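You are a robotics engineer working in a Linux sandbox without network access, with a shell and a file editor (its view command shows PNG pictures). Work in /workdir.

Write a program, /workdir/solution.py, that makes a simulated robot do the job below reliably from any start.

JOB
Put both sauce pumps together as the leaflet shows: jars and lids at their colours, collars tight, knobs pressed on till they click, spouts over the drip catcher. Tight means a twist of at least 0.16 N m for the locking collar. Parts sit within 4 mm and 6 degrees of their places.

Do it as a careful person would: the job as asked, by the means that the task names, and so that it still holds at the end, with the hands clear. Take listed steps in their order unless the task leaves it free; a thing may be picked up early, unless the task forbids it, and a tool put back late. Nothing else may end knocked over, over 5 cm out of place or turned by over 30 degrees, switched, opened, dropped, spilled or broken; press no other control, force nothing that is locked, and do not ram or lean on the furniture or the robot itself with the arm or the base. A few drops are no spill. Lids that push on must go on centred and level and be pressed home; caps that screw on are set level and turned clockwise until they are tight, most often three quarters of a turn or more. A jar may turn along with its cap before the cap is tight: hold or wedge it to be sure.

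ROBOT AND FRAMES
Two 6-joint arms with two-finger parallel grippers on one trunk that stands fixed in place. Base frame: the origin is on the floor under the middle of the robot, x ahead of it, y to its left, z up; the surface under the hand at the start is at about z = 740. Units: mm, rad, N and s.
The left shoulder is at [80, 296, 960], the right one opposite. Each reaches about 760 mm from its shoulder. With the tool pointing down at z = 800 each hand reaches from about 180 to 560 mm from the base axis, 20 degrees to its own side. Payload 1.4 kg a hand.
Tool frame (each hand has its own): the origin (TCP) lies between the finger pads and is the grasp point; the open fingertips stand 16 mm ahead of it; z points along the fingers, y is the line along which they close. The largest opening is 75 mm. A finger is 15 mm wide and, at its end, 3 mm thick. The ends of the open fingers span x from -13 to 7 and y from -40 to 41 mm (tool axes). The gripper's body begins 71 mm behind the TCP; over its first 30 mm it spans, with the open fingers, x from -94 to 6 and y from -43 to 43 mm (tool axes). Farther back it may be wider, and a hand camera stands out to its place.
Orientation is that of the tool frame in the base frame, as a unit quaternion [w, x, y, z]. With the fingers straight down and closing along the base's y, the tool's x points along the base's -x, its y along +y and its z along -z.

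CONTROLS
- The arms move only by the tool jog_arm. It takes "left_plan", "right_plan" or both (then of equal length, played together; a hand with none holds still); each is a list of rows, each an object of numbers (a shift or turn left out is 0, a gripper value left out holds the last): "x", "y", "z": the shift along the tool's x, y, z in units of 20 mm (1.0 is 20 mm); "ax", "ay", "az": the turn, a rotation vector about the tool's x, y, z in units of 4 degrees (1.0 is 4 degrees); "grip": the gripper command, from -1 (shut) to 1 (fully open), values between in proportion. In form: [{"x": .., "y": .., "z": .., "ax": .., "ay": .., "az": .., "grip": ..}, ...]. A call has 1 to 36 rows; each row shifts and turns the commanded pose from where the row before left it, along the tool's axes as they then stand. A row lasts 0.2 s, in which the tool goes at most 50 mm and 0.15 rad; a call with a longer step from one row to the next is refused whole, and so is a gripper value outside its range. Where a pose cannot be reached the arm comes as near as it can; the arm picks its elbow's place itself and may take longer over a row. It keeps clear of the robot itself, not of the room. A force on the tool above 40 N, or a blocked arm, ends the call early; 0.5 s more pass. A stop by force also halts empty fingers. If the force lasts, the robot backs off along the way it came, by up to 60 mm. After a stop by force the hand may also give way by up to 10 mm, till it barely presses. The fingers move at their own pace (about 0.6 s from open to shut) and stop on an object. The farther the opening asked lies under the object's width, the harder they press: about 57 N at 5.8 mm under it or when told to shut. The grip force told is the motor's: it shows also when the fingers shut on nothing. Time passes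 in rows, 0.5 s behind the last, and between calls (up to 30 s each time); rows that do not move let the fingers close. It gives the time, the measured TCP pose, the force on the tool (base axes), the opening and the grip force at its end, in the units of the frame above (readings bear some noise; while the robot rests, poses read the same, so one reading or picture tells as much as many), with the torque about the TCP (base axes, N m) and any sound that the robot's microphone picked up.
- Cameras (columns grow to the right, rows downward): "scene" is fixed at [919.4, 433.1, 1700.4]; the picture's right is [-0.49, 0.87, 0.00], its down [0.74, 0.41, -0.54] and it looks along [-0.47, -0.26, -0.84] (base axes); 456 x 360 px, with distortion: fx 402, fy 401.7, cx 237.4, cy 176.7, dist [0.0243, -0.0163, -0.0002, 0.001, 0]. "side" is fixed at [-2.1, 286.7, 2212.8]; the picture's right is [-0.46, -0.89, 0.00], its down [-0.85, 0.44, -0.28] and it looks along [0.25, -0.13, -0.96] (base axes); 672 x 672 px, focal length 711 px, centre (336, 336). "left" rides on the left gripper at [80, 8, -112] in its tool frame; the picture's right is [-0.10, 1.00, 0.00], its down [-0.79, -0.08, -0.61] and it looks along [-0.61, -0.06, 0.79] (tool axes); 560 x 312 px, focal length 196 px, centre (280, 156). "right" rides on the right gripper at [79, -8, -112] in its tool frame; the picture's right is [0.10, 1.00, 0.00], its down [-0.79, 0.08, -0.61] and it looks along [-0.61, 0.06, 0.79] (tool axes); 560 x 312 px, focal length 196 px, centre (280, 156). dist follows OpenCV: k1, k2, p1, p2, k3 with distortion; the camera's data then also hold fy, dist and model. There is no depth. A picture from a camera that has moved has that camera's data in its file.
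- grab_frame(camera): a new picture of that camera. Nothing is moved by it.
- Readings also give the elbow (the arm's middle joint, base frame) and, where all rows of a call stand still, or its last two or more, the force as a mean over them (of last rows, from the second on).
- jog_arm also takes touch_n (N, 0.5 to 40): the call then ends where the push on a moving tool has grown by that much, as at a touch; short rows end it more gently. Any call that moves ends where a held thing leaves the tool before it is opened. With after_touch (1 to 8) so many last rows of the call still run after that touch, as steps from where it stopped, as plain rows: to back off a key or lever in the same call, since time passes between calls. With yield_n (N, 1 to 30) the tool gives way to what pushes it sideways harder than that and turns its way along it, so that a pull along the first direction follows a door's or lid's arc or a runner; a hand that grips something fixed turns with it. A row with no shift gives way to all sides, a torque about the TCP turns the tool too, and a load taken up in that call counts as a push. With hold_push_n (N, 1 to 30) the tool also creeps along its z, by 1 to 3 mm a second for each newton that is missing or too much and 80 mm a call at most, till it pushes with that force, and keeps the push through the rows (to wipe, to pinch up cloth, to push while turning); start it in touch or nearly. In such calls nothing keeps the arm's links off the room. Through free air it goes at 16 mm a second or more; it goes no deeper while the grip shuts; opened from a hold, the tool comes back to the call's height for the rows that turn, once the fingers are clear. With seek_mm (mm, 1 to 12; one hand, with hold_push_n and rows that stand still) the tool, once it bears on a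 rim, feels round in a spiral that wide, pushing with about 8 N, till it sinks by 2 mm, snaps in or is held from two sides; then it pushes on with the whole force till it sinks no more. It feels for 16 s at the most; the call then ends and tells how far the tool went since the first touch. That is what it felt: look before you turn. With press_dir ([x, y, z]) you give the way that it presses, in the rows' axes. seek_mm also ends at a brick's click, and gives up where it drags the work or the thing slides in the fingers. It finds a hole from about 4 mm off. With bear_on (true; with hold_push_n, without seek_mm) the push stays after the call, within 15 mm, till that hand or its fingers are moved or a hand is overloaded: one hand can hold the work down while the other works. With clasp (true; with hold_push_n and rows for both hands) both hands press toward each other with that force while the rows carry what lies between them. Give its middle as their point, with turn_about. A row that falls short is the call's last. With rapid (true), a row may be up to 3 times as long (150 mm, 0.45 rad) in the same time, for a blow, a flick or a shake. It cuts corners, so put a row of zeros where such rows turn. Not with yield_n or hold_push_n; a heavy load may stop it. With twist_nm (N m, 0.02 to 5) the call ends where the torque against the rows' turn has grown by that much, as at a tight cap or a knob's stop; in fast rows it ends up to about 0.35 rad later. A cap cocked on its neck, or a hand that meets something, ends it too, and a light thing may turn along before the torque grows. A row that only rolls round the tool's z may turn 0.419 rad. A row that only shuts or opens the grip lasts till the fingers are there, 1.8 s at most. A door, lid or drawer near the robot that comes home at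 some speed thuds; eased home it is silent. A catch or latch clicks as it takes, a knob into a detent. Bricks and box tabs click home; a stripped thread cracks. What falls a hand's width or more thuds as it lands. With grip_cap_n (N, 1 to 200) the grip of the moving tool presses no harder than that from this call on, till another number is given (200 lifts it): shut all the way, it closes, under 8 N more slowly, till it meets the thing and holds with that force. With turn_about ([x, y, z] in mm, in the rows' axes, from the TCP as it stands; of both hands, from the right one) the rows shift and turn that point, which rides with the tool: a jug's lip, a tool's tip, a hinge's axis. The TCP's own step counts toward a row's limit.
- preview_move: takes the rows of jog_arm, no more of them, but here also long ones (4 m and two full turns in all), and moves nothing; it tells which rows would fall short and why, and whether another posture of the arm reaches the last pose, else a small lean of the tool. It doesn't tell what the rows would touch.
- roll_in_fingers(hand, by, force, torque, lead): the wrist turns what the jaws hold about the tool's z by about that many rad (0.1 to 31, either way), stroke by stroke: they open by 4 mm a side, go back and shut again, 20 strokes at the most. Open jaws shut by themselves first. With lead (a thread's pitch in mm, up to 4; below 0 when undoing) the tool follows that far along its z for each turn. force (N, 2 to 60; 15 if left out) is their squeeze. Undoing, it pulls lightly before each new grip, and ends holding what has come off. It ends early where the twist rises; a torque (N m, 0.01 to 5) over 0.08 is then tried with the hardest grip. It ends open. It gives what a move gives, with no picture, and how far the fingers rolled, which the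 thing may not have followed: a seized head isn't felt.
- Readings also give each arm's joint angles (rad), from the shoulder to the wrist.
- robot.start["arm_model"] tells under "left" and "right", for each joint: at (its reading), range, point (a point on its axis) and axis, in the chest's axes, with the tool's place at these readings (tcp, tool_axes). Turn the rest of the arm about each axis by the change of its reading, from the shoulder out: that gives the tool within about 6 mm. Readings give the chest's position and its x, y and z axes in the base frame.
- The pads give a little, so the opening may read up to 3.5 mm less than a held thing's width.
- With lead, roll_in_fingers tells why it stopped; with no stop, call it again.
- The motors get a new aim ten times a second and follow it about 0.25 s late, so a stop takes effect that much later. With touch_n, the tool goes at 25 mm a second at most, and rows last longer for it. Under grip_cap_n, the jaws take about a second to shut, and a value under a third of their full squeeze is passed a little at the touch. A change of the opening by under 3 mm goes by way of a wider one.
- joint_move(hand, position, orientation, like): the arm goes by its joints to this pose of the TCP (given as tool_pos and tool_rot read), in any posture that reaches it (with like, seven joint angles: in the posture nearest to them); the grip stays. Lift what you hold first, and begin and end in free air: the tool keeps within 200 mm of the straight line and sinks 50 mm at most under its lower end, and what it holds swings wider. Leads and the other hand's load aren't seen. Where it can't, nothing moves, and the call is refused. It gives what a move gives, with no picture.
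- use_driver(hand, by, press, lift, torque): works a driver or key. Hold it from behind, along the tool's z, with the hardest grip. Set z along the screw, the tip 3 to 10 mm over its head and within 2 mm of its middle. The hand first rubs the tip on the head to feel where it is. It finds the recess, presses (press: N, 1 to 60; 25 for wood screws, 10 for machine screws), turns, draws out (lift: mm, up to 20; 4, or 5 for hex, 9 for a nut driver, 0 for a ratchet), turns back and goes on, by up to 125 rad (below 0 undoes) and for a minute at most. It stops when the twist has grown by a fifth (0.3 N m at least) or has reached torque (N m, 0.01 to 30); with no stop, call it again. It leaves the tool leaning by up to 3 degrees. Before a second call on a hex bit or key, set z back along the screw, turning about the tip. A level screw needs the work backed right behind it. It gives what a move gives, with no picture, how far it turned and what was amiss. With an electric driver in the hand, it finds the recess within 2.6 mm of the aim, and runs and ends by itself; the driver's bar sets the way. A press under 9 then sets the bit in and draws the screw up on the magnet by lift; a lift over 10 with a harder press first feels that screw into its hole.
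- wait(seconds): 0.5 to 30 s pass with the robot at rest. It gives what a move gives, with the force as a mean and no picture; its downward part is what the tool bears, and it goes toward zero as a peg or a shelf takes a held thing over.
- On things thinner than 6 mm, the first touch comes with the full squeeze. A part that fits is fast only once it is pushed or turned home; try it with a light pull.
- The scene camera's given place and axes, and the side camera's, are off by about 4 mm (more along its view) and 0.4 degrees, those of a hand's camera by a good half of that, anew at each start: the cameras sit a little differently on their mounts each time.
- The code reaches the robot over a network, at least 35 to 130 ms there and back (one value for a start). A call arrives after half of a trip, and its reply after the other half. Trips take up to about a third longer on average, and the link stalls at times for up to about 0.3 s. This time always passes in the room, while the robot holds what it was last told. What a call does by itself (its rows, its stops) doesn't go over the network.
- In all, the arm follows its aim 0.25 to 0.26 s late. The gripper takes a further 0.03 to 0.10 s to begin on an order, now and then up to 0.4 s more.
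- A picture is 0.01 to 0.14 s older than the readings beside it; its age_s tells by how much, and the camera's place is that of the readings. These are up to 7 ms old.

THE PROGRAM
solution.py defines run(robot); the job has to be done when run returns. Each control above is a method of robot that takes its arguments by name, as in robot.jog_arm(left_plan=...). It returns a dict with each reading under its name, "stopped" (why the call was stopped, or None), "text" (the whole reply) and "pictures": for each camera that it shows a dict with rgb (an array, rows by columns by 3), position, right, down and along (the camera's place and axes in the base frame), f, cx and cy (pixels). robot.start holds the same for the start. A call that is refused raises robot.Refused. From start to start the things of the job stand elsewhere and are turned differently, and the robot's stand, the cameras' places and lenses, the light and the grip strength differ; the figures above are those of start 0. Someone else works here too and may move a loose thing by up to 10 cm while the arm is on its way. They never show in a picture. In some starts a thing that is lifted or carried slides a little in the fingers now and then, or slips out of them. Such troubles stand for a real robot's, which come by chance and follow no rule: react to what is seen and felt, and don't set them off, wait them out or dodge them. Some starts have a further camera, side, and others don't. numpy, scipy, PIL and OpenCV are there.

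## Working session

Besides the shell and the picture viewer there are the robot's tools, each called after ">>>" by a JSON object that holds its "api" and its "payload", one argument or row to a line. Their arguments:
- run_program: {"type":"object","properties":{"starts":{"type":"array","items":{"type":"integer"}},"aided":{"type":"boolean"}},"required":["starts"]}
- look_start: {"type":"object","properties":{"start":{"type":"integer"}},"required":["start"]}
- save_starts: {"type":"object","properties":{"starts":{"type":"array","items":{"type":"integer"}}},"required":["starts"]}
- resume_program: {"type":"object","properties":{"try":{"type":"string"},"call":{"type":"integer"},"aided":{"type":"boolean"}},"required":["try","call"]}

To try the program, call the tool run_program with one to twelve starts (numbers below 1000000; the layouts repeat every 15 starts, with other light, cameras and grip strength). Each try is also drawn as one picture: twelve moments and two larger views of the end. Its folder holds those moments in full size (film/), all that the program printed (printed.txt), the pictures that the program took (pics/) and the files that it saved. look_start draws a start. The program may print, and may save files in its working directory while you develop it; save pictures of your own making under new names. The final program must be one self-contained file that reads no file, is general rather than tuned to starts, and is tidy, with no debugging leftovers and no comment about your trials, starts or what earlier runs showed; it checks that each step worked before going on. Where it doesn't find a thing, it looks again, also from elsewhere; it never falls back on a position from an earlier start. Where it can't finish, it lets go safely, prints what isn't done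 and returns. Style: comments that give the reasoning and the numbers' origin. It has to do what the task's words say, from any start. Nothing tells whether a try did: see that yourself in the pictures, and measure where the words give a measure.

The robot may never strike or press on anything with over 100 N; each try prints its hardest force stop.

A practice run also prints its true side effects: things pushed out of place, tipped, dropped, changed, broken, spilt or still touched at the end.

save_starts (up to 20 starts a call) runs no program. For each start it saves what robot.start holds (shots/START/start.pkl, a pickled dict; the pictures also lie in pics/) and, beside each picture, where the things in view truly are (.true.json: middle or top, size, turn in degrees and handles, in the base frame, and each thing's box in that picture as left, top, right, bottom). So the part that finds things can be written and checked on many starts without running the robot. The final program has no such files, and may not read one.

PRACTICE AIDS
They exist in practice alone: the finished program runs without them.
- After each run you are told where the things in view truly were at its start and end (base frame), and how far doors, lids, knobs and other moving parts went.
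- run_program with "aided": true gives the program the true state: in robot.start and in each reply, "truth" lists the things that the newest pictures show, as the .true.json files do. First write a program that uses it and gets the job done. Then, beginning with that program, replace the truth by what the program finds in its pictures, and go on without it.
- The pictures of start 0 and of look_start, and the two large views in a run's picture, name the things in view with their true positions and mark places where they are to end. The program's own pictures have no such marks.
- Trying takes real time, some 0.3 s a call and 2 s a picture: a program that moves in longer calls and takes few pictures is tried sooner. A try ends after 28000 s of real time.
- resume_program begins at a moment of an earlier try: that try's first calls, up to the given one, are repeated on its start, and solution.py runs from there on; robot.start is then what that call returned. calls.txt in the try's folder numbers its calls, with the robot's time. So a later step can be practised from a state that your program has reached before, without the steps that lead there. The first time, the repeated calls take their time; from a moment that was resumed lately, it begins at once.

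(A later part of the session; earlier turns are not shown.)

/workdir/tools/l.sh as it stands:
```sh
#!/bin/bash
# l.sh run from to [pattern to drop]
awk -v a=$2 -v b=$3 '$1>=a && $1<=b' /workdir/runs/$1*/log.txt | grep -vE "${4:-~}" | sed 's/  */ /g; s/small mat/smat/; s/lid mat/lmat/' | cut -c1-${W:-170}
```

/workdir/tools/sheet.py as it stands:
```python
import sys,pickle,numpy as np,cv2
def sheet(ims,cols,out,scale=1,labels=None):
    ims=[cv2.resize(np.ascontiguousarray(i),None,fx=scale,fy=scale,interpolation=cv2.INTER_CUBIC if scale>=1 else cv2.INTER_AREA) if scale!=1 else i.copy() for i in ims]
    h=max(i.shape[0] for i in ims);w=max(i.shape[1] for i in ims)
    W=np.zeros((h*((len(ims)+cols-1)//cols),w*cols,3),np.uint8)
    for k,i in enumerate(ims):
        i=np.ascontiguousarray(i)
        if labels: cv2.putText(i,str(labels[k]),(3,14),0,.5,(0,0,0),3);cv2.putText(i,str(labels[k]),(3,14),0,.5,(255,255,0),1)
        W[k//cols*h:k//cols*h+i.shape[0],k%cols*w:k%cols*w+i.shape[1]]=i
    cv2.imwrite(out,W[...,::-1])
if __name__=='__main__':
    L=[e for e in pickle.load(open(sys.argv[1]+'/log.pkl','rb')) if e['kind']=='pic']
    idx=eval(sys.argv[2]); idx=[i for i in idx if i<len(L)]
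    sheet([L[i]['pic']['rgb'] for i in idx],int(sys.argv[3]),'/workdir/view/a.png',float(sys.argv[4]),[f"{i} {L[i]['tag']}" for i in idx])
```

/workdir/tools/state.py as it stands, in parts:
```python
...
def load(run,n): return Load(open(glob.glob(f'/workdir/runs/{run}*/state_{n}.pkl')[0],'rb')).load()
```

```bash
cd /workdir; W=200 bash tools/l.sh 030_start4 56 80 'MARK'; cat src/dev.py
```

```text
 56 107 fit lmat:0.00/0! stand:0.71/438/s1.6
 56 107 stand [-4.3 -1.3 1.6][0.1 0.1 3. ]
 56 107 LEG catcher [371.6 402.8 747.8] left True False 0.70 2.00
 59 115 fit lmat:0.57/135/s2.2 catcher:0.62/333/s0.8
 59 115 change [-0.7 0.7 -0.1][-0.1 0. 0.9]
 60 118 at [-2.8 -0.3 -1. ]
 61 118 fit lmat:0.59/116/s1.0 catcher:0.68/294/s2.7
 61 118 seen [-2.5 -0.5 -1.8]
 62 119 settled [ 0.2 -0.9 0.3]
 63 120 width 1.90 2.00 59.60
 65 121 fit lmat:0.67/95/s1.0 catcher:0.70/220/s0.8
 65 121 in hand [ 0.5 -0.1 0.3][0.3 0.4 0.3]
 67 126 fit lmat:0.72/161/s0.8 stand:0.68/466/s2.1 catcher:0.72/220/s0.6
 69 127 fit lmat:0.70/147/s0.8 stand:0.67/466/s0.9 catcher:0.69/222/s3.0
 70 129 over [-0.3 0.4 3.1]
 71 130 sank -4 [ 1.7 0.1 10.1] [-1.8 -0.7 5.8]
 72 138 circled [ 7.2 -1. 9.4] [ 4.4 -1.6 3.7]
 74 141 HEARD set()
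 75 141 fit lmat:0.56/212/s0.7 stand:0.68/467/s1.2 catcher:0.54/250/s2.0
 75 141 SITS 0.54 250.41 [ 3. -3.4 0.1][ 0.8 -0.1 0.6]
 75 141 LEG red jar [473.2 332.6 748.1] left True False 0.10 53.40
 78 144 fit lmat:0.49/163/s2.5 red jar:0.16/375/s1.9!
 79 144 fit lmat:0.47/163/s0.6 red jar:0.16/376/s0.9!
 79 144 TROUBLE the red jar was lost from sight


# ---------------------------------------------------------------- development only
import os, sys, pickle, time, glob, json, traceback, io
np.set_printoptions(precision=1, suppress=True, linewidth=200)
cv2.setNumThreads(1)
CONF = json.load(open('/workdir/dev.json'))
LOG = open('log.txt', 'w', buffering=1)
START = int(os.getcwd().split('start')[-1].split('_')[0]) if 'start' in os.getcwd() else -1
T0 = time.time()
class Proxy:
    def __init__(s, robot, n=0): s.r, s.n, s.start, s.Refused, s.t, s.truth = robot, n, robot.start, robot.Refused, robot.start.get('time_s', 0), None
    def fresh(s, a, b):
        new = 'hardest' not in a or s.__dict__.get(a) != b
        s.__dict__[a] = b
        return new
    def __getattr__(s, name):
        f = getattr(s.r, name)
        def call(**k):
            if s.n > CONF.get('calls', 1300) or time.time() - T0 > 60 * CONF.get('minutes', 30): os._exit(0) if s.n > 2500 else None; s.n += 1; raise Stop
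            r = f(**k); s.n += 1; s.t = r.get('time_s', s.t)
            if r.get('truth'): s.truth = r['truth']
            extra = {a: b for a, b in r.items() if not a.startswith(('left_', 'right_', 'chest')) and a not in ('text', 'pictures', 'truth', 'time_s') and b and name != 'grab_frame' and 'allow a turn' not in a and a not in ('stops so far', 'head pan, tilt') and PX.fresh(a, b)}
            if extra: note('   <<', name, str({a: b for a, b in extra.items() if not a.startswith('stopped in')}).replace('; the commanded pose is now the measured one', ''))
            return r
        return call
def fmt(v):
    if isinstance(v, np.floating): v = float(v)
    if isinstance(v, np.ndarray) and v.shape == (6,): return f'{v[:3]}{np.degrees(v[3:])}'
    return f'{v:.2f}' if isinstance(v, float) else str(v)
def note(*a): print(f'{PX.n:4d} {PX.t:4.0f}', *map(fmt, a), file=LOG)
def trace(*a):
    if CONF.get('trace', 1): note('      ~', *a)
class Save(pickle.Pickler):
    def persistent_id(s, o):
        if isinstance(o, type) and globals().get(o.__name__) is o: return ('class', o.__name__)
        if isinstance(o, Kind): return ('kind', o.name)
        if isinstance(o, Shape): return ('shape', next(k.name for k in KINDS.values() if k.shape is o))
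        if isinstance(o, Proxy): return ('robot', 0)
        if isinstance(o, dict) and 'red jar' in o and isinstance(o['red jar'], Grips): return ('grips', 0)
        if isinstance(o, dict) and 'text' in o: return ('reply', 0)
class Load(pickle.Unpickler):
    def persistent_load(s, p):
        k, n = p
        return globals()[n] if k == 'class' else KINDS[n] if k == 'kind' else KINDS[n].shape if k == 'shape' else PX if k == 'robot' else all_grips() if k == 'grips' else {}
class Stop(BaseException): pass
def mark(job):
    Save(open(f'state_{PX.n}.pkl', 'wb')).dump(job)
    placed_ = [t.name for t in job.world.things if t.parent]
    note('MARK', len(placed_), 'cpu', round(time.process_time()))
    if job.sited and len(placed_) >= CONF.get('stop', 99): raise Stop
def _get(s): return {k: v for k, v in s.__dict__.items() if k not in ('gx', 'gy', 'fields', 'tints')}
def _set(s, d):
    Picture.__init__(s, dict(rgb=d['rgb'], f=d['f'], cx=0, cy=0, position=[0, 0, 0], right=[1, 0, 0], down=[0, 1, 0], along=[0, 0, 1])); s.__dict__.update(d)
Picture.__getstate__, Picture.__setstate__ = _get, _set
_find_all = Finder.find_all
def find_all(self):
    if LAGS: Save(open(f'survey_{PX.n}.pkl', 'wb')).dump((self.world, PX.truth))
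    t = time.process_time(); _find_all(self)
    note('FOUND in', round(time.process_time() - t), 'missing', [k.name for k in KINDS.values() if self.missing(k)], 'loose', ' '.join(f"{t.name}{tuple(apply(t.T, t.shape.middle)[:2].round().astype(int).tolist())}t{180 - tilt_of(t.T):.0f}".replace(' ', '') for t in self.world.things if not t.parent and t.name not in FIXED))
Finder.find_all = find_all
_study = World.study
def study(self, picture, things=None):
    fits = _study(self, picture, things)
    if len(self.pictures) == 1:
        note('   fit', ' '.join(f"{t.name}:{f.score:.2f}/{f.count:.0f}" + (f"/s{f.surprise:.1f}" if f.count else '') + ('' if f.good else '!') for t, f in fits.items()))
        os.makedirs('looks', exist_ok=True)
        uv = [(np.vstack([e.uv for e, _ in f.seen]).astype(np.float16), f.found.astype(np.float16)) for f in fits.values() if f.count]
        pickle.dump(dict(rgb=picture.rgb, uv=uv, T=picture.T, hand=picture.arm.hand, width=picture.arm.width, mount=picture.arm.mount.T, truth=PX.truth,
                         things=[(t.name, self.in_camera(picture, t), bool(t.holder), t in fits) for t in self.things]), open(f'looks/{PX.n}.pkl', 'wb'))
    return fits
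World.study = study
_follow = Arm.follow
LAGS = open('lags.txt', 'w', buffering=1) if 'start' in os.getcwd() else None
def follow(self, path, *a, **k):
    q0, l0 = self.q.copy(), self.lag.copy()
    Q = [self.joints_for(T) for T in path[-3:]]
    r = _follow(self, path, *a, **k)
    print(json.dumps(dict(n=PX.n, hand=self.hand, held=bool(self.held), rows=len(path), q0=q0.tolist(), l0=l0.tolist(), goal=[q.tolist() for q in Q], q=self.q.tolist(), lag=self.lag.tolist())), file=LAGS)
    return r
Arm.follow = follow
def run(robot):
    global PX
    resume = CONF.get('resume') if robot.start.get('time_s', 0) > 0 else None
    PX = Proxy(robot, resume[1] if resume else 0)
    try:
        if resume:
            job = Load(open(f'/workdir/runs/{resume[0]}/state_{resume[1]}.pkl', 'rb')).load()
            for arm in job.world.arms.values(): arm.__dict__.setdefault('failures', []); arm.__dict__.setdefault('bumped', False)
            for t in job.world.things: t.__dict__.setdefault('lost', False); t.__dict__.setdefault('turned', 0)
            job.__dict__.setdefault('unconfirmed', []); job.world.__dict__.setdefault('misses', []); job.world.__dict__.setdefault('red_side', -1)
        else: job = Job(PX)
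        if CONF.get('script'): exec(open(CONF['script']).read(), globals(), dict(job=job))
        else: job.do()
    except Stop: pass
    except Exception as e:
        note(traceback.format_exc()[-1500:]); print(repr(e))
    import resource
    note('END cpu', round(time.process_time()), 'MB', resource.getrusage(resource.RUSAGE_SELF).ru_maxrss // 1024)
```

```bash
cd /workdir; python3 tools/looks.py 030_start4 "[67,69,75]" 2 1.6; cat tools/looks.py | head -40
```

```text
"""looks.py run "[calls]" cols scale [x0,y0,x1,y1] [raw]"""
import sys,glob,pickle,cv2,numpy as np
sys.path.insert(0,'/workdir/tools')
from sheet import sheet
run=glob.glob(f'/workdir/runs/{sys.argv[1]}*')[0]; s=float(sys.argv[4]); box=eval(sys.argv[5]) if len(sys.argv)>5 else (0,0,560,312); ims=[]; lab=[]
for n in eval(sys.argv[2]):
    try: D=pickle.load(open(f'{run}/looks/{n}.pkl','rb'))
    except FileNotFoundError: continue
    if 'rgb' not in D:
        G=[int(l.split()[0]) for l in open(f'{run}/calls.txt') if 'grab' in l]; D['rgb']=cv2.imread(sorted(glob.glob(f'{run}/pics/*.png'))[4+G.index(n)])[...,::-1]
    im=D['rgb'][box[1]:box[3],box[0]:box[2]]; im=(255*(im/255.)**.75).astype(np.uint8)
    im=cv2.resize(np.ascontiguousarray(im),None,fx=s,fy=s,interpolation=cv2.INTER_CUBIC)
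    try:
        if len(sys.argv)<7:
          for uv,fo in pickle.load(open(f'{run}/looks/{n}.pkl','rb'))['uv']:
            for (u,v),w in zip(uv.astype(float),fo): cv2.circle(im,(int((u-box[0]+.5)*s*4-2),int((v-box[1]+.5)*s*4-2)),2 if s<3 else 3,(0,0,255) if w>.3 else (255,0,255),-1,cv2.LINE_AA,2)
    except FileNotFoundError: pass
    ims.append(im); lab.append(n)
sheet(ims,int(sys.argv[3]),'/workdir/view/a.png',1,lab)
```

View /workdir/view/a.png

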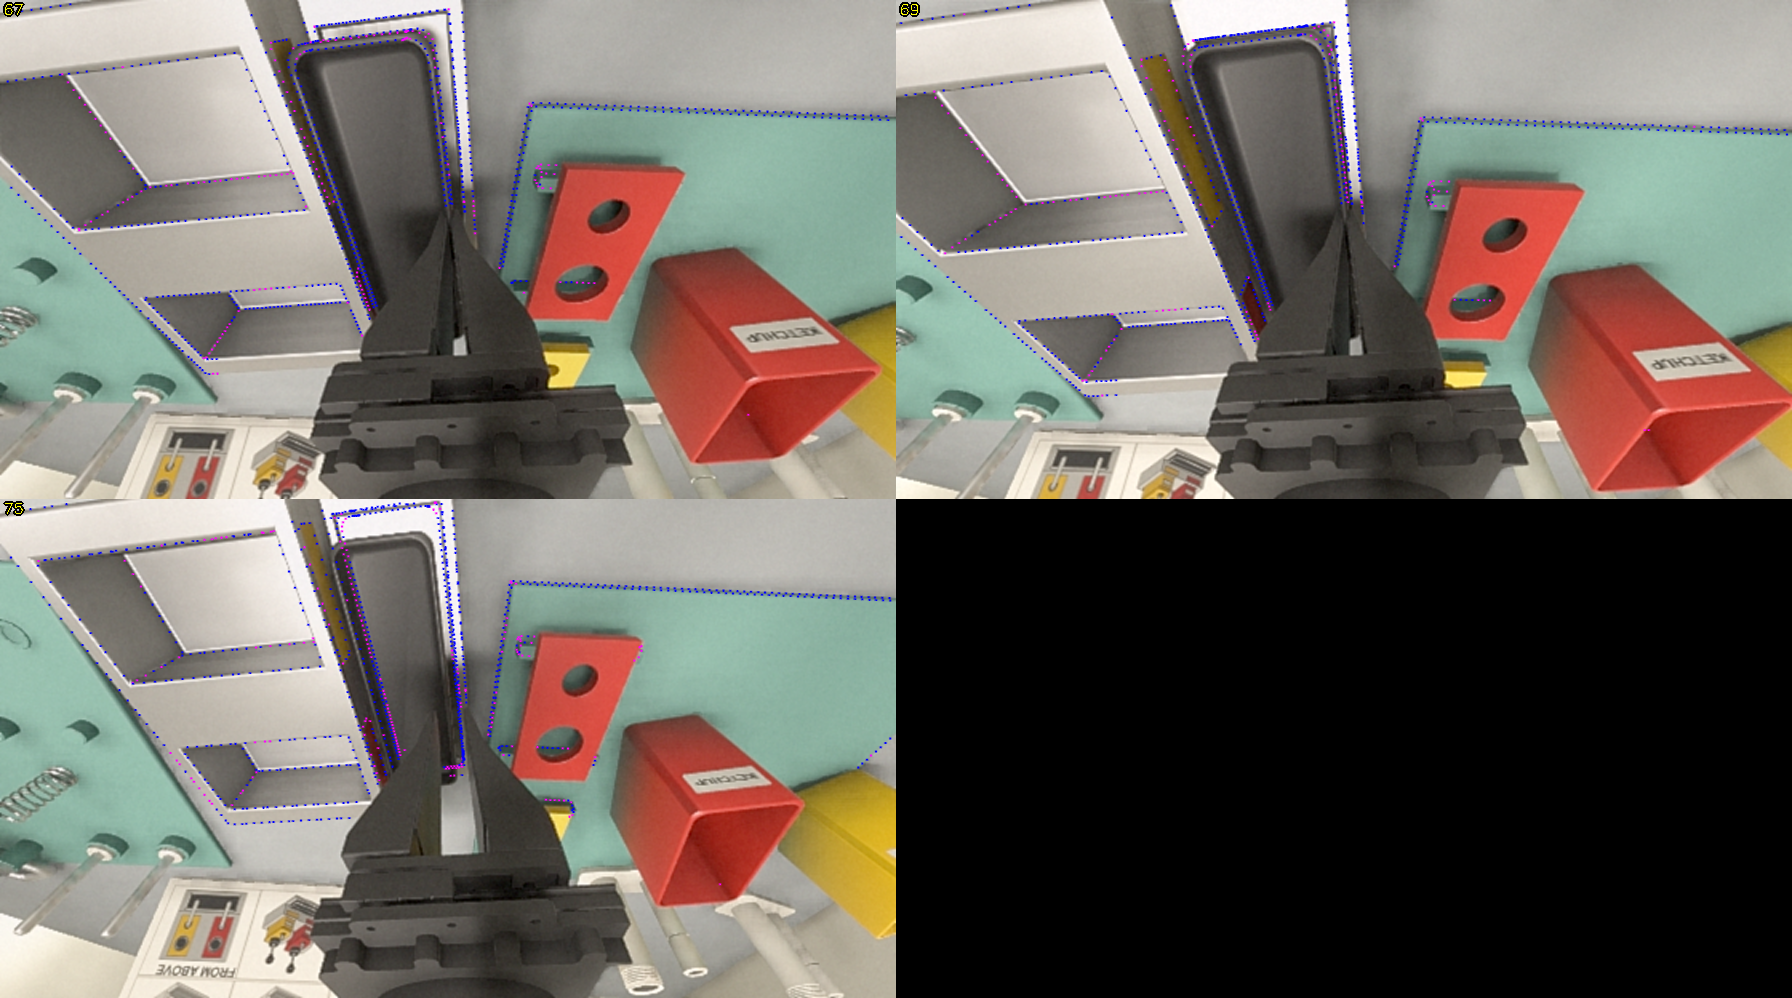

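```bash
cd /workdir; cat src/view.py
```

```text
# ---------------------------------------------------------------- pictures and edge fitting

GAMMA = 1.5


def lookup(image, uv):
    """Bilinear samples of a float image at points of any array shape (..., 2)."""
    flat = np.ascontiguousarray(uv, np.float32).reshape(-1, uv.shape[-2], 2)
    out = cv2.remap(image, flat, None, cv2.INTER_LINEAR, borderMode=cv2.BORDER_REPLICATE)
    return out.reshape(uv.shape[:-1] + image.shape[2:])


def ramp(value, low, high):
    return np.clip((value - low) / (high - low), 0, 1).astype(np.float32)


def camera_pose(data):
    return frame(data['position'], nearest_rotation(np.array([data['right'], data['down'], data['along']]).T))


class Picture(Node):
    """One picture of a hand camera, with its edges."""

    def __init__(self, data):
        self.rgb = np.asarray(data['rgb'])
        self.f = float(data['f'])
        self.centre = np.array([data['cx'] - 0.5, data['cy'] - 0.5])  # pixel indices count from the first one's middle
        super().__init__(camera_pose(data))
        self.height, self.width = self.rgb.shape[:2]
        self.covered = np.zeros(self.rgb.shape[:2], bool)
        # Edges are placed on the light's own scale, where blur is even-handed, and then scaled by the brightness
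        # round about, so that the edges of black parts count as well.
        level = self.rgb.astype(np.float32) / 128 + 0.03
        tone = cv2.GaussianBlur(level ** GAMMA, (0, 0), 0.6)
        gain = 64 / GAMMA * cv2.GaussianBlur(tone, (0, 0), 4) ** (0.5 / GAMMA - 1)
        self.gx = cv2.Scharr(tone, cv2.CV_32F, 1, 0, scale=1 / 32) * gain
        self.gy = cv2.Scharr(tone, cv2.CV_32F, 0, 1, scale=1 / 32) * gain
        self.fields, self.tints = {}, {}

    def project(self, p):
        return p[..., :2] / np.maximum(p[..., 2:], 1.0) * self.f + self.centre

    def rays(self, uv):
        xy = (np.asarray(uv, float) - self.centre) / self.f
        return np.concatenate([xy, np.ones(xy.shape[:-1] + (1,))], -1)

    def shows(self, p, border=2):
        uv = self.project(p)
        ok = (p[:, 2] > 20) & (uv.min(1) > border) & (uv[:, 0] < self.width - 1 - border) & (uv[:, 1] < self.height - 1 - border)
        at = np.rint(uv[ok]).astype(int)
        ok[ok] = ~self.covered[at[:, 1], at[:, 0]]
        return ok

    def field(self, blur):
        """Thin edges as (cos, sin) of twice their normal's angle. Clutter of all directions averages to zero in it."""
        if not self.fields:
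            xx, yy, xy = [(a * b).sum(2) / 3 for a, b in ((self.gx, self.gx), (self.gy, self.gy), (self.gx, self.gy))]
            strength = np.sqrt(xx + yy)
            thin = np.maximum(strength - cv2.GaussianBlur(strength, (0, 0), 1.6) - 0.15, 0)
            scale = thin / (thin + 1.2) / (xx + yy + 1e-6) * ~self.covered
            self.fields[0] = np.dstack([(xx - yy) * scale, 2 * xy * scale]).astype(np.float32)
        if blur not in self.fields:
            self.fields[blur] = cv2.GaussianBlur(self.fields[0], (0, 0), blur) * np.float32(math.hypot(1, blur / 0.8))
        return self.fields[blur]

    def straight(self):
        """Where the edges round a pixel all run one way."""
        field = self.field(0)
        return np.linalg.norm(cv2.GaussianBlur(field, (0, 0), 2.5), axis=2) >= 0.7 * cv2.GaussianBlur(np.linalg.norm(field, axis=2), (0, 0), 2.5)

    def tint(self, name, blur=0):
        """How much each pixel has a tint, from 0 to 1. Steel and white parts are like the table in hue, so 'grey' is
        whatever is busy or black, and 'bright' is a narrow band that is lighter than what lies round it."""
        tints = self.tints
        if not tints:
            r, g, b = cv2.GaussianBlur(self.rgb, (0, 0), 0.8).astype(np.float32).transpose(2, 0, 1) + 8
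            top = np.maximum(np.maximum(r, g), b)
            tints['red', 0] = ramp((r - np.maximum(g, b)) / top, 0.3, 0.5)
            tints['yellow', 0] = ramp((np.minimum(r, g) - b) / top, 0.3, 0.45)
            tints['green', 0] = ramp((g - r) / top, 0.15, 0.27) * ramp((g - b) / top, -0.1, -0.03)
            plain = 1 - cv2.dilate(np.maximum(tints['red', 0], tints['yellow', 0]), np.ones((5, 5)))
            tints['black', 0] = ramp(top / np.percentile(top[~self.covered], 55), 0.72, 0.5) * plain
            # The green channel is used, where the mat is about as light as the table.
            busy = cv2.GaussianBlur(np.hypot(self.gx[..., 1], self.gy[..., 1]), (0, 0), 1.5)
            tints['grey', 0] = np.maximum(ramp(busy, 1.3, 4) * plain, tints['black', 0])
            tints['dark', 0] = (tints['grey', 0] + tints['black', 0]) / 2  # a black top may shine
            floor = cv2.morphologyEx(g, cv2.MORPH_OPEN, cv2.getStructuringElement(cv2.MORPH_ELLIPSE, (13, 13)))
            tints['bright', 0] = ramp(g / floor, 1.05, 1.6) * plain
        if (name, blur) not in tints:
            tints[name, blur] = cv2.GaussianBlur(tints[name, 0], (0, 0), blur)
        return tints[name, blur]


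class Edges:
    """The edges of a shape that a picture should show if the shape has the pose T in the camera's frame."""

    def __init__(self, picture, shape, T, others=(), most=500):
        self.picture = picture
        eye = inv(T)[:3, 3]
        p, t = shape.outline(eye)
        ok = picture.shows(apply(T, p))
        ok[ok] = shape.visible(p[ok], eye)
        for other, U in others:
            if ok.any():
                ok[ok] = ~other.blocks(apply(inv(U) @ T, p[ok]), inv(U)[:3, 3], 0.3)
        self.index = np.flatnonzero(ok)
        self.slack = shape.slack * picture.f / np.linalg.norm(eye)
        if len(self.index) > most:
            self.index = self.index[np.linspace(0, len(self.index) - 1, most).astype(int)]
        self.p, self.t = p[self.index], t[self.index]
        self.place(T)

    def place(self, T):
        """Sets the pixels, their normals, their weights and how they move with a nudge of T."""
        pic, R = self.picture, T[:3, :3]
        c = apply(T, self.p)
        z = np.maximum(c[:, 2], 1.0)
        D = np.zeros((len(c), 2, 3))
        D[:, 0, 0] = D[:, 1, 1] = pic.f / z
        D[:, :, 2] = -pic.f * c[:, :2] / z[:, None] ** 2
        D = D @ R
        self.uv = pic.project(c)
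        self.J = np.concatenate([D, np.cross(self.p[:, None, :], D)], 2)
        d = np.einsum('nij,nj->ni', D, self.t)
        length = np.linalg.norm(d, axis=1) + 1e-9
        self.normal = np.stack([-d[:, 1], d[:, 0]], 1) / length[:, None]
        self.across = np.einsum('ni,nij->nj', self.normal, self.J)
        self.weight = np.minimum(length * z / pic.f, 1.0)  # an edge seen end-on counts for little
        self.double = np.stack([self.normal[:, 0] ** 2 - self.normal[:, 1] ** 2, 2 * self.normal.prod(1)], 1)

    def moved(self, steps):
        return (np.float32(steps) @ np.float32(self.J.reshape(-1, 6).T)).reshape(len(steps), -1, 2) + np.float32(self.uv)

    def scores(self, steps, blur):
        """Summed agreement with the picture's edges after each of the nudges."""
        seen = lookup(self.picture.field(blur), self.moved(steps))
        return seen.reshape(len(steps), -1) @ (self.double * self.weight[:, None]).ravel().astype(np.float32)

    def territory(self):
        """How far each point may look to either side before an edge belongs to a parallel neighbour."""
        n, uv = self.normal.astype(np.float32), self.uv.astype(np.float32)
        t = n[:, ::-1] * np.float32([1, -1])
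        across, along = n @ uv.T - (n * uv).sum(1)[:, None], t @ uv.T - (t * uv).sum(1)[:, None]
        near = (np.abs(along) < np.minimum(3 * np.abs(across), 4)) & (np.abs(n @ n.T) > 0.9) & (np.abs(across) > 0.8)
        return (np.where(near & (across < 0), across / 2, -99).max(1), np.where(near & (across > 0), across / 2, 99).min(1))

    def match(self, reach, territory=None):
        """For each point the offset (pixels along its normal) of the best edge within reach, and that edge's worth."""
        s = np.arange(-reach - 1, reach + 1.01, 0.5)
        at = self.uv[:, None, :] + s[None, :, None] * self.normal[:, None, :]
        gx, gy = lookup(self.picture.gx, at), lookup(self.picture.gy, at)
        nx, ny = self.normal[:, 0, None, None], self.normal[:, 1, None, None]
        across = np.sqrt(((gx * nx + gy * ny) ** 2).mean(2))
        whole = np.sqrt((gx * gx + gy * gy).mean(2)) + 1e-6
        mid = across[:, 1:-1]
        peak = (mid >= across[:, :-2]) & (mid > across[:, 2:])
        if territory is not None:
            peak &= (s[1:-1] > territory[0][:, None] - 0.25) & (s[1:-1] < territory[1][:, None] + 0.25)
        worth = peak * mid ** 2 / (mid ** 2 + 6) * (mid / whole[:, 1:-1]) ** 6
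        k = (worth * mid ** 0.3 * np.exp(-0.5 * (s[1:-1] / reach * 1.5) ** 2)).argmax(1)
        n = np.arange(len(k))
        a, b, c = across[n, k], across[n, k + 1], across[n, k + 2]
        return s[k + 1] + 0.25 * np.clip((a - c) / np.minimum(a - 2 * b + c, -1e-6), -1, 1), worth[n, k]


class Core(Edges):
    """Points inside a see-through shape, where the picture should be busy. They guide the search and no more."""

    tint = 'grey'

    def __init__(self, picture, points, along, T, others):
        ok = picture.shows(apply(T, points))
        for other, U in others:
            ok[ok] = ~other.blocks(apply(inv(U) @ T, points[ok]), inv(U)[:3, 3], 0.3)
        self.picture, self.p, self.t = picture, points[ok], along[ok]
        self.place(T)

    def scores(self, steps, blur):
        return lookup(self.picture.tint(self.tint, max(blur, 1.4)), self.moved(steps)) @ np.float32(self.weight)


class Gleam(Core):
    """The bright band along a polished tube. The tube's outline mirrors the table and is hard to see, but the
    ceiling is mirrored where the surface faces half way between the eye and straight up."""

    tint = 'bright'

    def __init__(self, picture, points, along, radius, T, others):
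        to_eye = inv(T)[:3, 3] - points
        up = (picture.T @ T)[2, :3]
        facing = to_eye / np.linalg.norm(to_eye, axis=1, keepdims=True) + up
        facing -= (facing * along).sum(1, keepdims=True) * along
        lit = (np.abs(along @ up) < 0.75) & (np.linalg.norm(facing, axis=1) > 0.3)
        points = points + radius * facing / (np.linalg.norm(facing, axis=1, keepdims=True) + 1e-9)
        super().__init__(picture, points[lit], along[lit], T, others)
        self.width = radius * picture.f / np.linalg.norm(to_eye, axis=1).mean()
        self.slack = 0.04 * self.width ** 2  # from close by the outline is the better guide

    def match(self, reach, territory=None):
        s = np.arange(-reach - 0.5, reach + 0.51, 0.5)
        wide = np.arange(-math.ceil(reach + 1.6 * self.width), math.ceil(reach + 1.6 * self.width) + 0.1, 0.5)
        light = lookup(np.float32(self.picture.rgb[..., 1]), self.uv[:, None] + wide[:, None] * self.normal[:, None]) + 8
        inner, outer = [np.exp(-0.5 * ((wide[:, None] - s) / (k * self.width)) ** 2) for k in (0.35, 0.9)]
        rise = (light @ (inner / inner.sum(0))) / (light @ (outer / outer.sum(0))) - 1
        k, n = rise[:, 1:-1].argmax(1), np.arange(len(rise))
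        a, b, c = rise[n, k], rise[n, k + 1], rise[n, k + 2]
        worth = (b >= np.maximum(a, c)) * ramp(b, 0.02, 0.12)
        return s[k + 1] + 0.25 * np.clip((a - c) / np.minimum(a - 2 * b + c, -1e-6), -1, 1), worth


class Glint(Gleam):
    """The same on a polished ball, where the lamps make one bright spot. It tells of all directions alike."""

    def __init__(self, picture, radius, T, others):
        eye = inv(T)[:3, 3]
        first = unit(np.cross(eye, [0.31, 0.83, 0.07]))
        along = np.array([rot(unit(eye) * a) @ first for a in np.arange(16) * math.pi / 16])
        spot = radius * unit(unit(eye) + (picture.T @ T)[2, :3])
        Core.__init__(self, picture, np.tile(spot, (16, 1)), along, T, others)
        self.width = radius * picture.f / np.linalg.norm(eye)
        self.slack = 0.1 * self.width

    def match(self, reach, territory=None):
        grid = np.mgrid[-1:1:21j, -1:1:21j].reshape(2, -1).T
        grid = grid[np.linalg.norm(grid, axis=1) <= 1] * (0.5 * self.width + reach)
        light = lookup(np.float32(self.picture.rgb[..., 1]), self.uv[:1, None] + grid)[0] + 8
        rise = light / np.percentile(light, 40)
        weight = np.maximum(rise - (1 + rise.max()) / 2, 1e-6)
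        return self.normal @ (weight @ grid) / weight.sum(), np.full(len(self.p), ramp(rise.max(), 1.15, 1.5))


def cues(picture, shape, T, others, most):
    """All that one picture should show of a shape."""
    found = [Edges(picture, shape, T, others, most // 2 if shape.tube else most)]
    if shape.tube:
        found.append(Gleam(picture, *shape.tube, T, others))
    if shape.core:
        found.append(Core(picture, *shape.core, T, others))
    if shape.ball:
        found.append(Glint(picture, shape.ball, T, others))
    return [cue for cue in found if len(cue.p) >= 10]


class Fit:
    """Where a shape is, from a guess T and that guess's covariance. A view is a picture, the pose of T's frame in
    that camera's frame, and the other shapes with their poses there."""

    def __init__(self, views, shape, T, covariance, draws=1500):
        self.views, self.shape = views, shape
        self.T, self.score, self.count = T, 0.0, 0.0
        self.guess, self.prior = T, np.linalg.inv(covariance)
        self.search(covariance, draws)
        self.refine()

    def search(self, covariance, draws):
        """Coarse to fine: draw nudges, keep the best few, draw again round them, until they agree within a pixel."""
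        root = np.linalg.cholesky(covariance)
        random = np.random.default_rng(0)
        for _ in range(2):
            most = 160 if len(self.views) == 1 else 90
            edges = [e for picture, C, others in self.views for e in cues(picture, self.shape, C @ self.T, others, most)]
            if not edges:
                return
            offset = gap(self.guess, self.T)
            steps = random.standard_normal((draws, 6)) @ root.T
            steps[0] = 0
            across = np.vstack([e.across for e in edges])
            for round_ in range(7):
                scatter = math.sqrt(np.mean((across @ np.cov(steps.T) * across).sum(1)))
                if scatter < 0.6:
                    break
                blur = 0.7 if scatter < 2.5 else 1.4 if scatter < 7 else 2.8
                total = steps + offset
                worth = agreement(edges, steps, blur) - 0.003 * ((total @ self.prior) * total).sum(1)
                best = steps[np.argsort(-worth)[:24]]
                width = 0.4 * np.linalg.cholesky(np.cov(best.T) + 0.01 * np.cov(steps.T) + 1e-4 * covariance)
                steps = np.vstack([best, np.repeat(best, 16, 0) + random.standard_normal((384, 6)) @ width.T])
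                if round_ >= 3:
                    steps = np.vstack([best[:1], best[0] + 0.7 * (steps - steps.mean(0))])
            self.T = nudge(self.T, steps[0])
            if np.abs(across @ steps[0]).max() < 6:
                return
            root, draws = root * 0.35, 400

    def refine(self):
        """Least squares on the nearest edges, with less and less patience for those far off."""
        most = 500 if len(self.views) == 1 else 250
        self.seen = [(cue, C) for picture, C, others in self.views
                     for cue in cues(picture, self.shape, C @ self.T, others, most) if type(cue) is not Core]
        if not self.seen:
            return
        territory = [e.territory() for e, _ in self.seen]
        slack = np.hstack([np.full(len(e.p), e.slack) for e, _ in self.seen])
        for reach in (2.5, 2, 1.5, 1.5, 1.5):
            off, worth = np.hstack([e.match(reach + round(2 * e.slack) / 2, t if reach < 2.5 else None)
                                    for (e, _), t in zip(self.seen, territory)])
            A, weight = np.vstack([e.across for e, _ in self.seen]), np.hstack([e.weight for e, _ in self.seen])
            step = np.zeros(6)
            for _ in range(3):
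                w = weight * worth / (1 + ((off - A @ step) / (0.4 * reach + 1.5 * slack)) ** 2) ** 2
                # Neighbouring points err alike (bevels, blur), so a whole part is trusted like 40 points of 0.5 pixel.
                w *= min(0.4, 40 * len(self.views) / max(w.sum(), 1)) / (0.5 + slack) ** 2
                H, g = (A.T * w) @ A, (A.T * w) @ off
                step = np.linalg.solve(H + self.prior, g - self.prior @ gap(self.guess, self.T))
            self.T = nudge(self.T, step)
            for e, C in self.seen:
                e.place(C @ self.T)
        self.information, self.pull = H, g - H @ step
        self.found = worth * np.exp(-0.5 * ((off - A @ step) / (0.8 + slack)) ** 2)
        self.count = float(weight.sum())
        self.score = float(weight @ self.found) / self.count
        self.surprise = math.sqrt(gap(self.guess, self.T) @ self.prior @ gap(self.guess, self.T))


def agreement(edges, steps, blur):
    """Mean agreement of several pictures' edges with the shape's after each of the nudges."""
    return sum(e.scores(steps, blur) for e in edges) / sum(e.weight.sum() for e in edges)
```

```bash
cd /workdir; cat tools/lk.py; cat tools/state.py; python3 - <<'EOF'
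import pickle, numpy as np
np.set_printoptions(precision=1, suppress=True)
for n in (59,61,65,67,69,75):
    D=pickle.load(open(f'runs/030_start4/looks/{n}.pkl','rb'))
    tr={t['name']:t for t in D['truth']} if isinstance(D['truth'],list) else D['truth']
    if n==59: print([t for t in D['truth'] if 'catch' in str(t)][:1])
    b={nm:D['T']@T for nm,T,h,f in D['things']}
    print(n, [ (k,v.get('middle'),v.get('turn')) for k,v in tr.items() if 'catch' in k or 'stand' in k], b['catcher'][:3,3], b['stand'][:3,3], np.degrees(np.arctan2(b['stand'][1,0],b['stand'][0,0])))
EOF
```

```text
"""helpers to refit saved looks"""
from state import *
def look(run,n):
    D=pickle.load(open(f'/workdir/runs/{run}/looks/{n}.pkl','rb'))
    if 'rgb' not in D: return None,None
    P=Picture(dict(rgb=D['rgb'],f=196,cx=280,cy=156,position=[0,0,0],right=[1,0,0],down=[0,1,0],along=[0,0,1])); P.T=D['T']; P.covered=hand_mask(P,D['mount'],D['width'])
    return P,D
def lines(run): return [l.split() for l in open(f'/workdir/runs/{run}/log.txt') if l.strip() and l.split()[0].isdigit()]
def runs(p): return sorted(os.path.basename(d) for d in glob.glob(f'/workdir/runs/{p}'))
"""from state import *; job=load('011',294)  -- offline access to a checkpoint"""
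import os,sys,glob,subprocess
os.environ['OMP_NUM_THREADS']='1'
_src=''.join(open(f'/workdir/src/{f}.py').read() for f in open('/workdir/src/ORDER').read().split())+open('/workdir/src/dev.py').read().replace("open('log.txt', 'w', buffering=1)","sys.stdout")
exec(compile(_src,'sol','exec'),globals())
open('/tmp/sol.py','w').write(_src)
class _R: start={}; Refused=Exception
PX=Proxy(_R)
def load(run,n): return Load(open(glob.glob(f'/workdir/runs/{run}*/state_{n}.pkl')[0],'rb')).load()
[{'name': 'drip catcher', 'centre': [377.0, 405.0, 757.0], 'size': [160.0, 50.0, 18.0], 'yaw': -90.0, 'tilt': 0, 'foot_top_z': [748.0, 766.0]}]
59 [('pump stand', None, None), ('drip catcher', None, None)] [370.9 403.1 747.9] [400.5  81.  740.1] -171.88264276159705
61 [('pump stand', None, None), ('drip catcher', None, None)] [371.1 403.1 748. ] [400.6  80.9 740.1] -171.88664858574776
65 [('pump stand', None, None), ('drip catcher', None, None)] [371.  401.9 769. ] [400.5  80.8 740.1] -171.89326200536328
67 [('pump stand', None, None), ('drip catcher', None, None)] [392.9 138.2 768.4] [399.3  81.1 740.2] -172.0897636582167
69 [('pump stand', None, None), ('drip catcher', None, None)] [387.9 141.7 756.6] [399.2  81.  740.2] -172.12886319679237
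75 [('pump stand', None, None), ('drip catcher', None, None)] [387.6 145.1 747.4] [399.5  81.7 740.3] -172.03033317834695
```

```bash
cd /workdir; grep -n "def __init__" -A12 src/shape.py | sed -n 1,30p; grep -n "fields\|\.field(" src/*.py | grep -v "^src/view.py"
```

```text
40:    def __init__(self, solid, hollow=(), bars=(), lines=(), step=2.0, slack=0.0, core=None, tube=None, ball=None):
41-        self.core, self.tube, self.ball = core, tube, ball  # further cues for a fit, see Core, Gleam and Glint
42-        self.slack = slack  # mm by which its seen edges may stray, as on a coil of wire
43-        self.solid = np.array(solid, float).reshape(-1, 7)
44-        self.hollow = np.array(hollow, float).reshape(-1, 7) + [0, 0, 0, 0, -0.01, 0.01, 0]
45-        # A hollow that reaches a face is cut well through it.
46-        for h in self.hollow:
47-            for k, way in ((4, -1), (5, 1)):
48-                if prism_distance(self.solid, np.array([[h[0] + h[2] - 0.1, h[1], h[k] + 0.3 * way]]))[0] > 0:
49-                    h[k] += 60 * way
50-        self.bars = [(np.array(a, float), np.array(b, float), r) for a, b, r in bars]
51-        rows = []  # point, direction, radius: an edge has radius 0, else the point is on the axis of something round
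52-
src/dev.py:52:def _get(s): return {k: v for k, v in s.__dict__.items() if k not in ('gx', 'gy', 'fields', 'tints')}
```

```bash
cd /workdir; cat src/find.py
```

```text
# ---------------------------------------------------------------- finding things

def silhouette(picture, kind, T, grow):
    """The pixels that a part at T (in the picture's frame) covers, and so many mm round them."""
    mask = np.zeros(picture.covered.shape, np.uint8)
    p = apply(T, kind.cloud)
    p = p[p[:, 2] > 40]
    uv = np.rint(picture.project(p)).astype(int)
    inside = (uv >= 0).all(1) & (uv < [picture.width, picture.height]).all(1)
    size = np.ceil((kind.step / 2 + grow) * picture.f / p[:, 2]).astype(int)
    for n in np.unique(size[inside]):
        dots = np.zeros_like(mask)
        dots[tuple(uv[inside & (size == n)].T[::-1])] = 1
        mask |= cv2.dilate(dots, cv2.getStructuringElement(cv2.MORPH_ELLIPSE, (2 * n + 1, 2 * n + 1)))
    return mask > 0


class Finder:
    """Finds parts in the pictures that the world holds. Tints, summed over all pictures on a map of the table, propose
    places; there the parts' edges are fitted in several pictures at once. What is found is masked out."""

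    CELL = 4.0

    def __init__(self, world, low=(120, -620), high=(850, 850)):
        self.world, self.pictures = world, list(world.pictures)
        self.cells = np.stack(np.meshgrid(*[np.arange(a, b, self.CELL) for a, b in zip(low, high)], indexing='ij'), -1)
        self.explained = {picture: picture.covered.copy() for picture in self.pictures}

    def heat(self, tint, height, size):
        """How much of the tint the pictures show at that height over each cell, on average over size mm."""
        xy = self.cells.reshape(-1, 2)
        points = np.column_stack([xy, self.world.ground(xy) + height])
        total, weight = np.zeros((2, len(xy)))
        for picture in self.pictures:
            p = apply(inv(picture.T), points)
            at = np.flatnonzero(picture.shows(p))
            u, v = np.rint(picture.project(p[at])).astype(int).T
            w = ~self.explained[picture][v, u] * (300 / np.linalg.norm(p[at], axis=1)) ** 3
            total[at] += w * picture.tint(tint)[v, u]
            weight[at] += w
        total, weight = [cv2.GaussianBlur(a.reshape(self.cells.shape[:2]), (0, 0), size / self.CELL) for a in (total, weight)]
        return total / (weight + 0.25)

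    def explain(self, thing):
        for picture in self.pictures:
            T = self.world.in_camera(picture, thing)
            if thing.kind.tint == 'green':  # things lie on the mats, so only their edges are accounted for
                lines, edges = np.zeros(picture.covered.shape + (2,), np.uint8), Edges(picture, thing.shape, T, most=9999)
                u, v = np.rint(edges.uv).astype(int).T
                lines[v, u, (np.abs(edges.p[:, :2]).max(1) > 149).astype(int)] = 1
                holders, border = cv2.dilate(lines, np.ones((7, 7))).transpose(2, 0, 1) > 0
                self.explained[picture] |= holders | border & picture.straight()  # a ball may lie right on the border
            else:
                self.explained[picture] |= silhouette(picture, thing.kind, T, 2.0)

    def views(self, shape, T, most):
        """The nearest pictures that show a shape at T unhidden, as a fit takes them."""
        probes = apply(T, shape.middle + 0.3 * (shape.high - shape.low) * np.vstack([np.eye(3), -np.eye(3)]))
        ranked = []
        for picture in self.pictures:
            C = inv(picture.T)
            p = apply(C, probes)
            ok = picture.shows(p)
            if ok.sum() >= 3:
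                u, v = np.rint(picture.project(p[ok])).astype(int).T
                ranked.append((((~self.explained[picture][v, u]).sum() + 1) / np.linalg.norm(p.mean(0)) ** 2, picture, C))
        ranked.sort(key=lambda r: -r[0])
        return [(picture, C, self.world.in_the_way(picture, shape, C @ T)) for _, picture, C in ranked[:most]]

    def scan(self, kind, rest, period, spot, reach):
        """The best few poses of a part that rests in that way within reach of the spot, by a coarse match of edges."""
        shape, found = kind.shape, []
        base = frame((*spot, self.world.ground(spot[None])[0]))
        views = self.views(shape, base @ rest, 3)
        stride = 30 if shape.radius < 100 else 15
        shifts = np.linspace(-reach, reach, 2 * min(10, math.ceil(reach / 2.5)) + 1)
        grid = np.stack(np.meshgrid(shifts, shifts, np.radians([-stride / 3, 0, stride / 3] if period else [0])), -1).reshape(-1, 3)
        moves = np.zeros((len(grid), 6))
        moves[:, [0, 1, 5]] = grid
        for yaw in range(0, period or 1, stride):
            U = frame(R=rot_z(yaw)) @ rest
            edges = [e for picture, C, others in views for e in cues(picture, shape, C @ base @ U, others, 70)]
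            if edges:
                worth = agreement(edges, moves @ adjoint(inv(U)).T, 1.4 if shape.radius < 35 else 2.8)
                found.append((worth.max(), nudge(base, moves[worth.argmax()]) @ U))
        return [T for _, T in sorted(found, key=lambda f: -f[0])[:2]]

    def settle(self, kind, T):
        """Fits a part from a rough resting pose."""
        T = self.world.grounded(kind, T)
        return Fit(self.views(kind.shape, T, 4), kind.shape, T, self.world.resting(kind, T, 4.0, 7.0), 700)

    def adopt(self, kind, T):
        """Adds a part to the world, and lets every picture have its say on it."""
        thing = self.world.add(kind, T, self.world.resting(kind, T, 3.0, 3.0))
        for picture in self.pictures:
            self.world.study(picture, [thing])
        self.explain(thing)
        if kind.name == 'spout' and tilt_of(T) > 135:
            thing.rise += 18  # out of its holder

    def find_mats(self):
        """The two green mats come first: they are large enough to be fitted while the arms' errors are still unknown.
        Each is the square that covers the most green; the one with the small parts' holders is on the right."""
        green, side = np.minimum(self.heat('green', MAT, 4) * 2, 1).astype(np.float32), round(300 / self.CELL)
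        found = []
        for _ in range(2):
            best = (0,)
            for yaw in range(-20, 21, 2):
                turn = cv2.getRotationMatrix2D((side * 0.7, side * 0.7), -yaw, 1)
                turn[:, 2] += turn[:, :2] @ [side * 0.2, side * 0.2]
                square = cv2.warpAffine(np.ones((side, side), np.float32), turn, (round(side * 1.4) | 1,) * 2)
                covered = cv2.filter2D(green, -1, square, borderType=cv2.BORDER_CONSTANT)
                at = np.unravel_index(covered.argmax(), covered.shape)
                best = max(best, (covered[at], *self.cells[at], -yaw))
            if best[0] < 0.2 * side ** 2:
                return
            found.append(frame((*best[1:3], TABLE), rot_z(best[3] - 90)))
            green[np.abs(self.cells - best[1:3]).max(-1) < 190] = 0
        for name, T in zip(('small mat', 'lid mat'), sorted(found, key=lambda T: T[1, 3])):
            self.world.add(KINDS[name], T, variances([15, 15, 0.2], [0.05, 0.05, 4]))
        # The pictures that show most of a mat go first, and narrow down where the others have to search.
        pairs = [(picture, mat) for picture in self.pictures for mat in self.world.mats()]
        for _ in range(2):
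            shown = {(p, m): Edges(p, m.shape, self.world.in_camera(p, m), most=9999).weight.sum() for p, m in pairs}
            pairs = [(p, m) for p, m in sorted(pairs, key=shown.get, reverse=True)
                     if shown[p, m] > 80 and not self.world.study(p, [m])[m].good]
        for mat in self.world.mats():
            self.explain(mat)

    def plausible(self, kind, fit):
        """Whether a fit shows enough edges, has the part's tint, and takes up no room that another thing has."""
        if fit.score < kind.least_score:
            return False
        cloud = apply(fit.T, kind.cloud[::3])
        if any((t.shape.distance(apply(inv(t.T), cloud)) < 1).mean() > 0.15 for t in self.world.things
               if t.kind.tint != 'green' and kind.name != 'stand'):
            return False
        shares = []
        for picture, C, _ in fit.views:
            mask = silhouette(picture, kind, C @ fit.T, -1.0) & ~self.explained[picture]
            shares.append((picture.tint(kind.tint)[mask].sum(), mask.sum()))
        tinted, whole = np.sum(shares, 0)
        trace('      tint', round(tinted / max(whole, 1), 2))
        return tinted > (0.15 if kind.name in ('leaflet', 'stand', 'body') else 0.4) * max(whole, 20)

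    def best(self, kind, poses):
        """The best plausible fit from those rough poses, as a list of one or none."""
        fits = sorted((self.settle(kind, T) for T in poses), key=lambda fit: -fit.score)
        trace('   ', kind.name, [(*apply(f.T, kind.shape.middle)[:2].round().astype(int).tolist(), round(180 - tilt_of(f.T)), round(f.score, 2)) for f in fits[:4]])
        return next(([fit] for fit in fits if self.plausible(kind, fit)), [])

    def best_near(self, kind, rests, spot, reach):
        return self.best(kind, [T for rest, period in rests for T in
                                self.scan(kind, shifted(rest, -apply(rest, kind.shape.middle) * [1, 1, 0]), period, spot, reach)])

    def missing(self, kind):
        return len(self.world.named(kind.name)) < kind.count

    def candidates(self, kind, rests):
        """Fits at the most promising places: in the kind's holders, and where its tint stands alone and is not accounted for."""
        for x, y in kind.holders if rests is kind.rests else ():
            spot = apply(self.world.mats()[0].T, (x, y, 0))[:2]
            yield from self.best(kind, self.scan(kind, LEVEL, 0 if kind.round else 360, spot, 2.5))
        size, untried, known = kind.shape.radius * 0.35, self.world.on_table(self.cells, 6), None
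        for leaflet in self.world.named('leaflet'):  # nothing can be fetched from under it or behind it
            across, behind = ((self.cells - leaflet.T[:2, 3]) @ np.array([leaflet.T[:2, 0], unit(leaflet.T[:2, 1])]).T).transpose(2, 0, 1)
            untried &= (np.abs(across) > 225) | (behind < -68)
        for _ in range((24 if kind.shape.radius < 30 else 12) if rests else 0):
            if known != len(self.world.things):
                known, heat = len(self.world.things), self.heat(kind.tint, np.clip(apply(rests[0][0], kind.shape.middle)[2], 8, 50), size)
                heat -= 0.7 * cv2.GaussianBlur(heat, (0, 0), (2 * size + 20) / self.CELL)
            if (heat * untried).max() > 0.08:
                spot = self.cells[np.unravel_index((heat * untried).argmax(), heat.shape)]
                trace(spot, round((heat * untried).max(), 2))
                untried &= np.linalg.norm(self.cells - spot, axis=-1) > max(1.5 * size, 20)
                yield from self.best_near(kind, rests, spot, min(0.55 * kind.shape.radius + 4, 60))

    def find(self, kind):
        """Looks for the missing parts of a kind: as they usually rest, and then as they may have fallen. A clear fit
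        is taken at once, a weak one only if no other spot has a better."""
        def trust(fit):
            middle = apply(fit.T, kind.shape.middle)
            return fit.score - 0.15 * sum(k is kind and np.linalg.norm(at - middle) < 15 for k, at in self.world.misses)

        def take(fit):
            if self.missing(kind) and self.plausible(kind, fit):
                if fit.score < 0.55 or kind.round:  # it may lie another way up
                    fit = max([fit] + self.best_near(kind, likely, apply(fit.T, kind.shape.middle)[:2], 12), key=trust)
                self.adopt(kind, fit.T)

        weak, likely = [], kind.rests + (kind.falls if any(k is kind for k, _ in self.world.misses) else [])
        for rests in (kind.rests, kind.falls):
            for fit in self.candidates(kind, rests) if self.missing(kind) else ():
                weak.append(fit)
                if trust(fit) > kind.least_score + 0.12:
                    take(weak.pop())
                if not self.missing(kind):
                    return
            for fit in sorted(weak, key=trust, reverse=True):
                if rests is kind.falls or trust(fit) > kind.least_score + 0.05:
                    take(fit)

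    def marks(self, T):
        """How much the colour marks of a stand at T show red on the left and yellow on the right, less the opposite."""
        patch = np.array([(x, -30.6, z) for x in range(26, 75, 6) for z in (37, 40, 43)])
        seen = []
        for side in (-1, 1):
            shown = []
            for picture in self.pictures:
                C = inv(picture.T) @ T
                p = apply(C, patch * [side, 1, 1])
                if inv(C)[1, 3] < -30 - 0.2 * inv(C)[2, 3] and picture.shows(p).all():
                    u, v = np.rint(picture.project(p)).astype(int).T
                    shown.append(side * (picture.tint('yellow') - picture.tint('red'))[v, u].mean())
            seen.append(max(shown, key=abs, default=0))
        return sum(seen) / 2

    def find_stand(self):
        """The stand is too smooth to show on the map, so the gap between the mats is searched, and then farther out.
        Its pockets look the same from both ends, but only its front has the colour marks."""
        kind, middle, fits = KINDS['stand'], np.mean([mat.T[:2, 3] for mat in self.world.mats()], 0), []
        for aside in (0, -110, 110):
            for ahead in (-100, 10, 120):
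                poses = self.scan(kind, LEVEL, 360, middle + [ahead, aside], 60)
                for fit in self.best(kind, poses):
                    fits += [fit] + self.best(kind, [fit.T @ frame((0, 2 * POCKET_Y, 0), rot_z(180))])
            trace('marks', [(round(f.score, 2), round(self.marks(f.T), 2)) for f in fits])
            fits = [fit for fit in fits if abs(self.marks(fit.T)) > 0.12]
            if fits:
                fit = max(fits, key=lambda fit: fit.score)
                self.world.red_side = -np.sign(self.marks(fit.T))
                return fit
        return None

    def review(self):
        """Fits the things that are known already, and forgets the loose ones that the pictures no longer show."""
        world = self.world
        for thing in [t for t in world.things if t.lost]:
            world.remove(thing)
        for thing in sorted(world.things, key=lambda t: (t.kind.tint != 'green', -t.shape.radius)):
            if thing.name not in FIXED and not thing.parent:
                fit = self.settle(thing.kind, thing.T)
                trace('review', thing.name, fit.score, fit.count)
                if fit.count and fit.score < thing.kind.least_score + 0.04:
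                    if len(world.family(thing)) == 1:
                        world.remove(thing)
                        continue
                    fit = self.find_stand() or fit
                world.move(thing, fit.T, world.resting(thing.kind, fit.T, 2.0, 2.0))
            for picture in self.pictures:
                world.study(picture, [thing])
            self.explain(thing)

    def find_all(self):
        """The kinds are looked for from the plainest to the faintest, so that no part is taken for a smaller one."""
        world = self.world
        if world.mats():
            self.review()
        else:
            self.find_mats()
        if not world.mats():
            raise Trouble('the mats are not to be seen')
        for picture in self.pictures:
            rays = picture.rays(np.dstack(np.mgrid[:picture.height, :picture.width][::-1])) @ picture.T[:3, :3].T
            floor = picture.T[:2, 3] + rays[..., :2] * (TABLE - picture.T[2, 3]) / np.minimum(rays[..., 2:], -1e-3)
            self.explained[picture] |= ~world.on_table(floor, 5)
        for kind in KINDS.values():
            if kind.name == 'leaflet' and self.missing(kind):  # it stands behind the gap between the mats
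                for fit in self.best_near(kind, kind.rests, np.mean([mat.T[:2, 3] for mat in world.mats()], 0) + [240, 0], 60):
                    self.adopt(kind, fit.T)
            if kind.name == 'stand' and self.missing(kind):
                for fit in filter(None, [self.find_stand()]):
                    self.adopt(kind, fit.T)
            if kind.name not in FIXED + ('stand',):
                self.find(kind)
```

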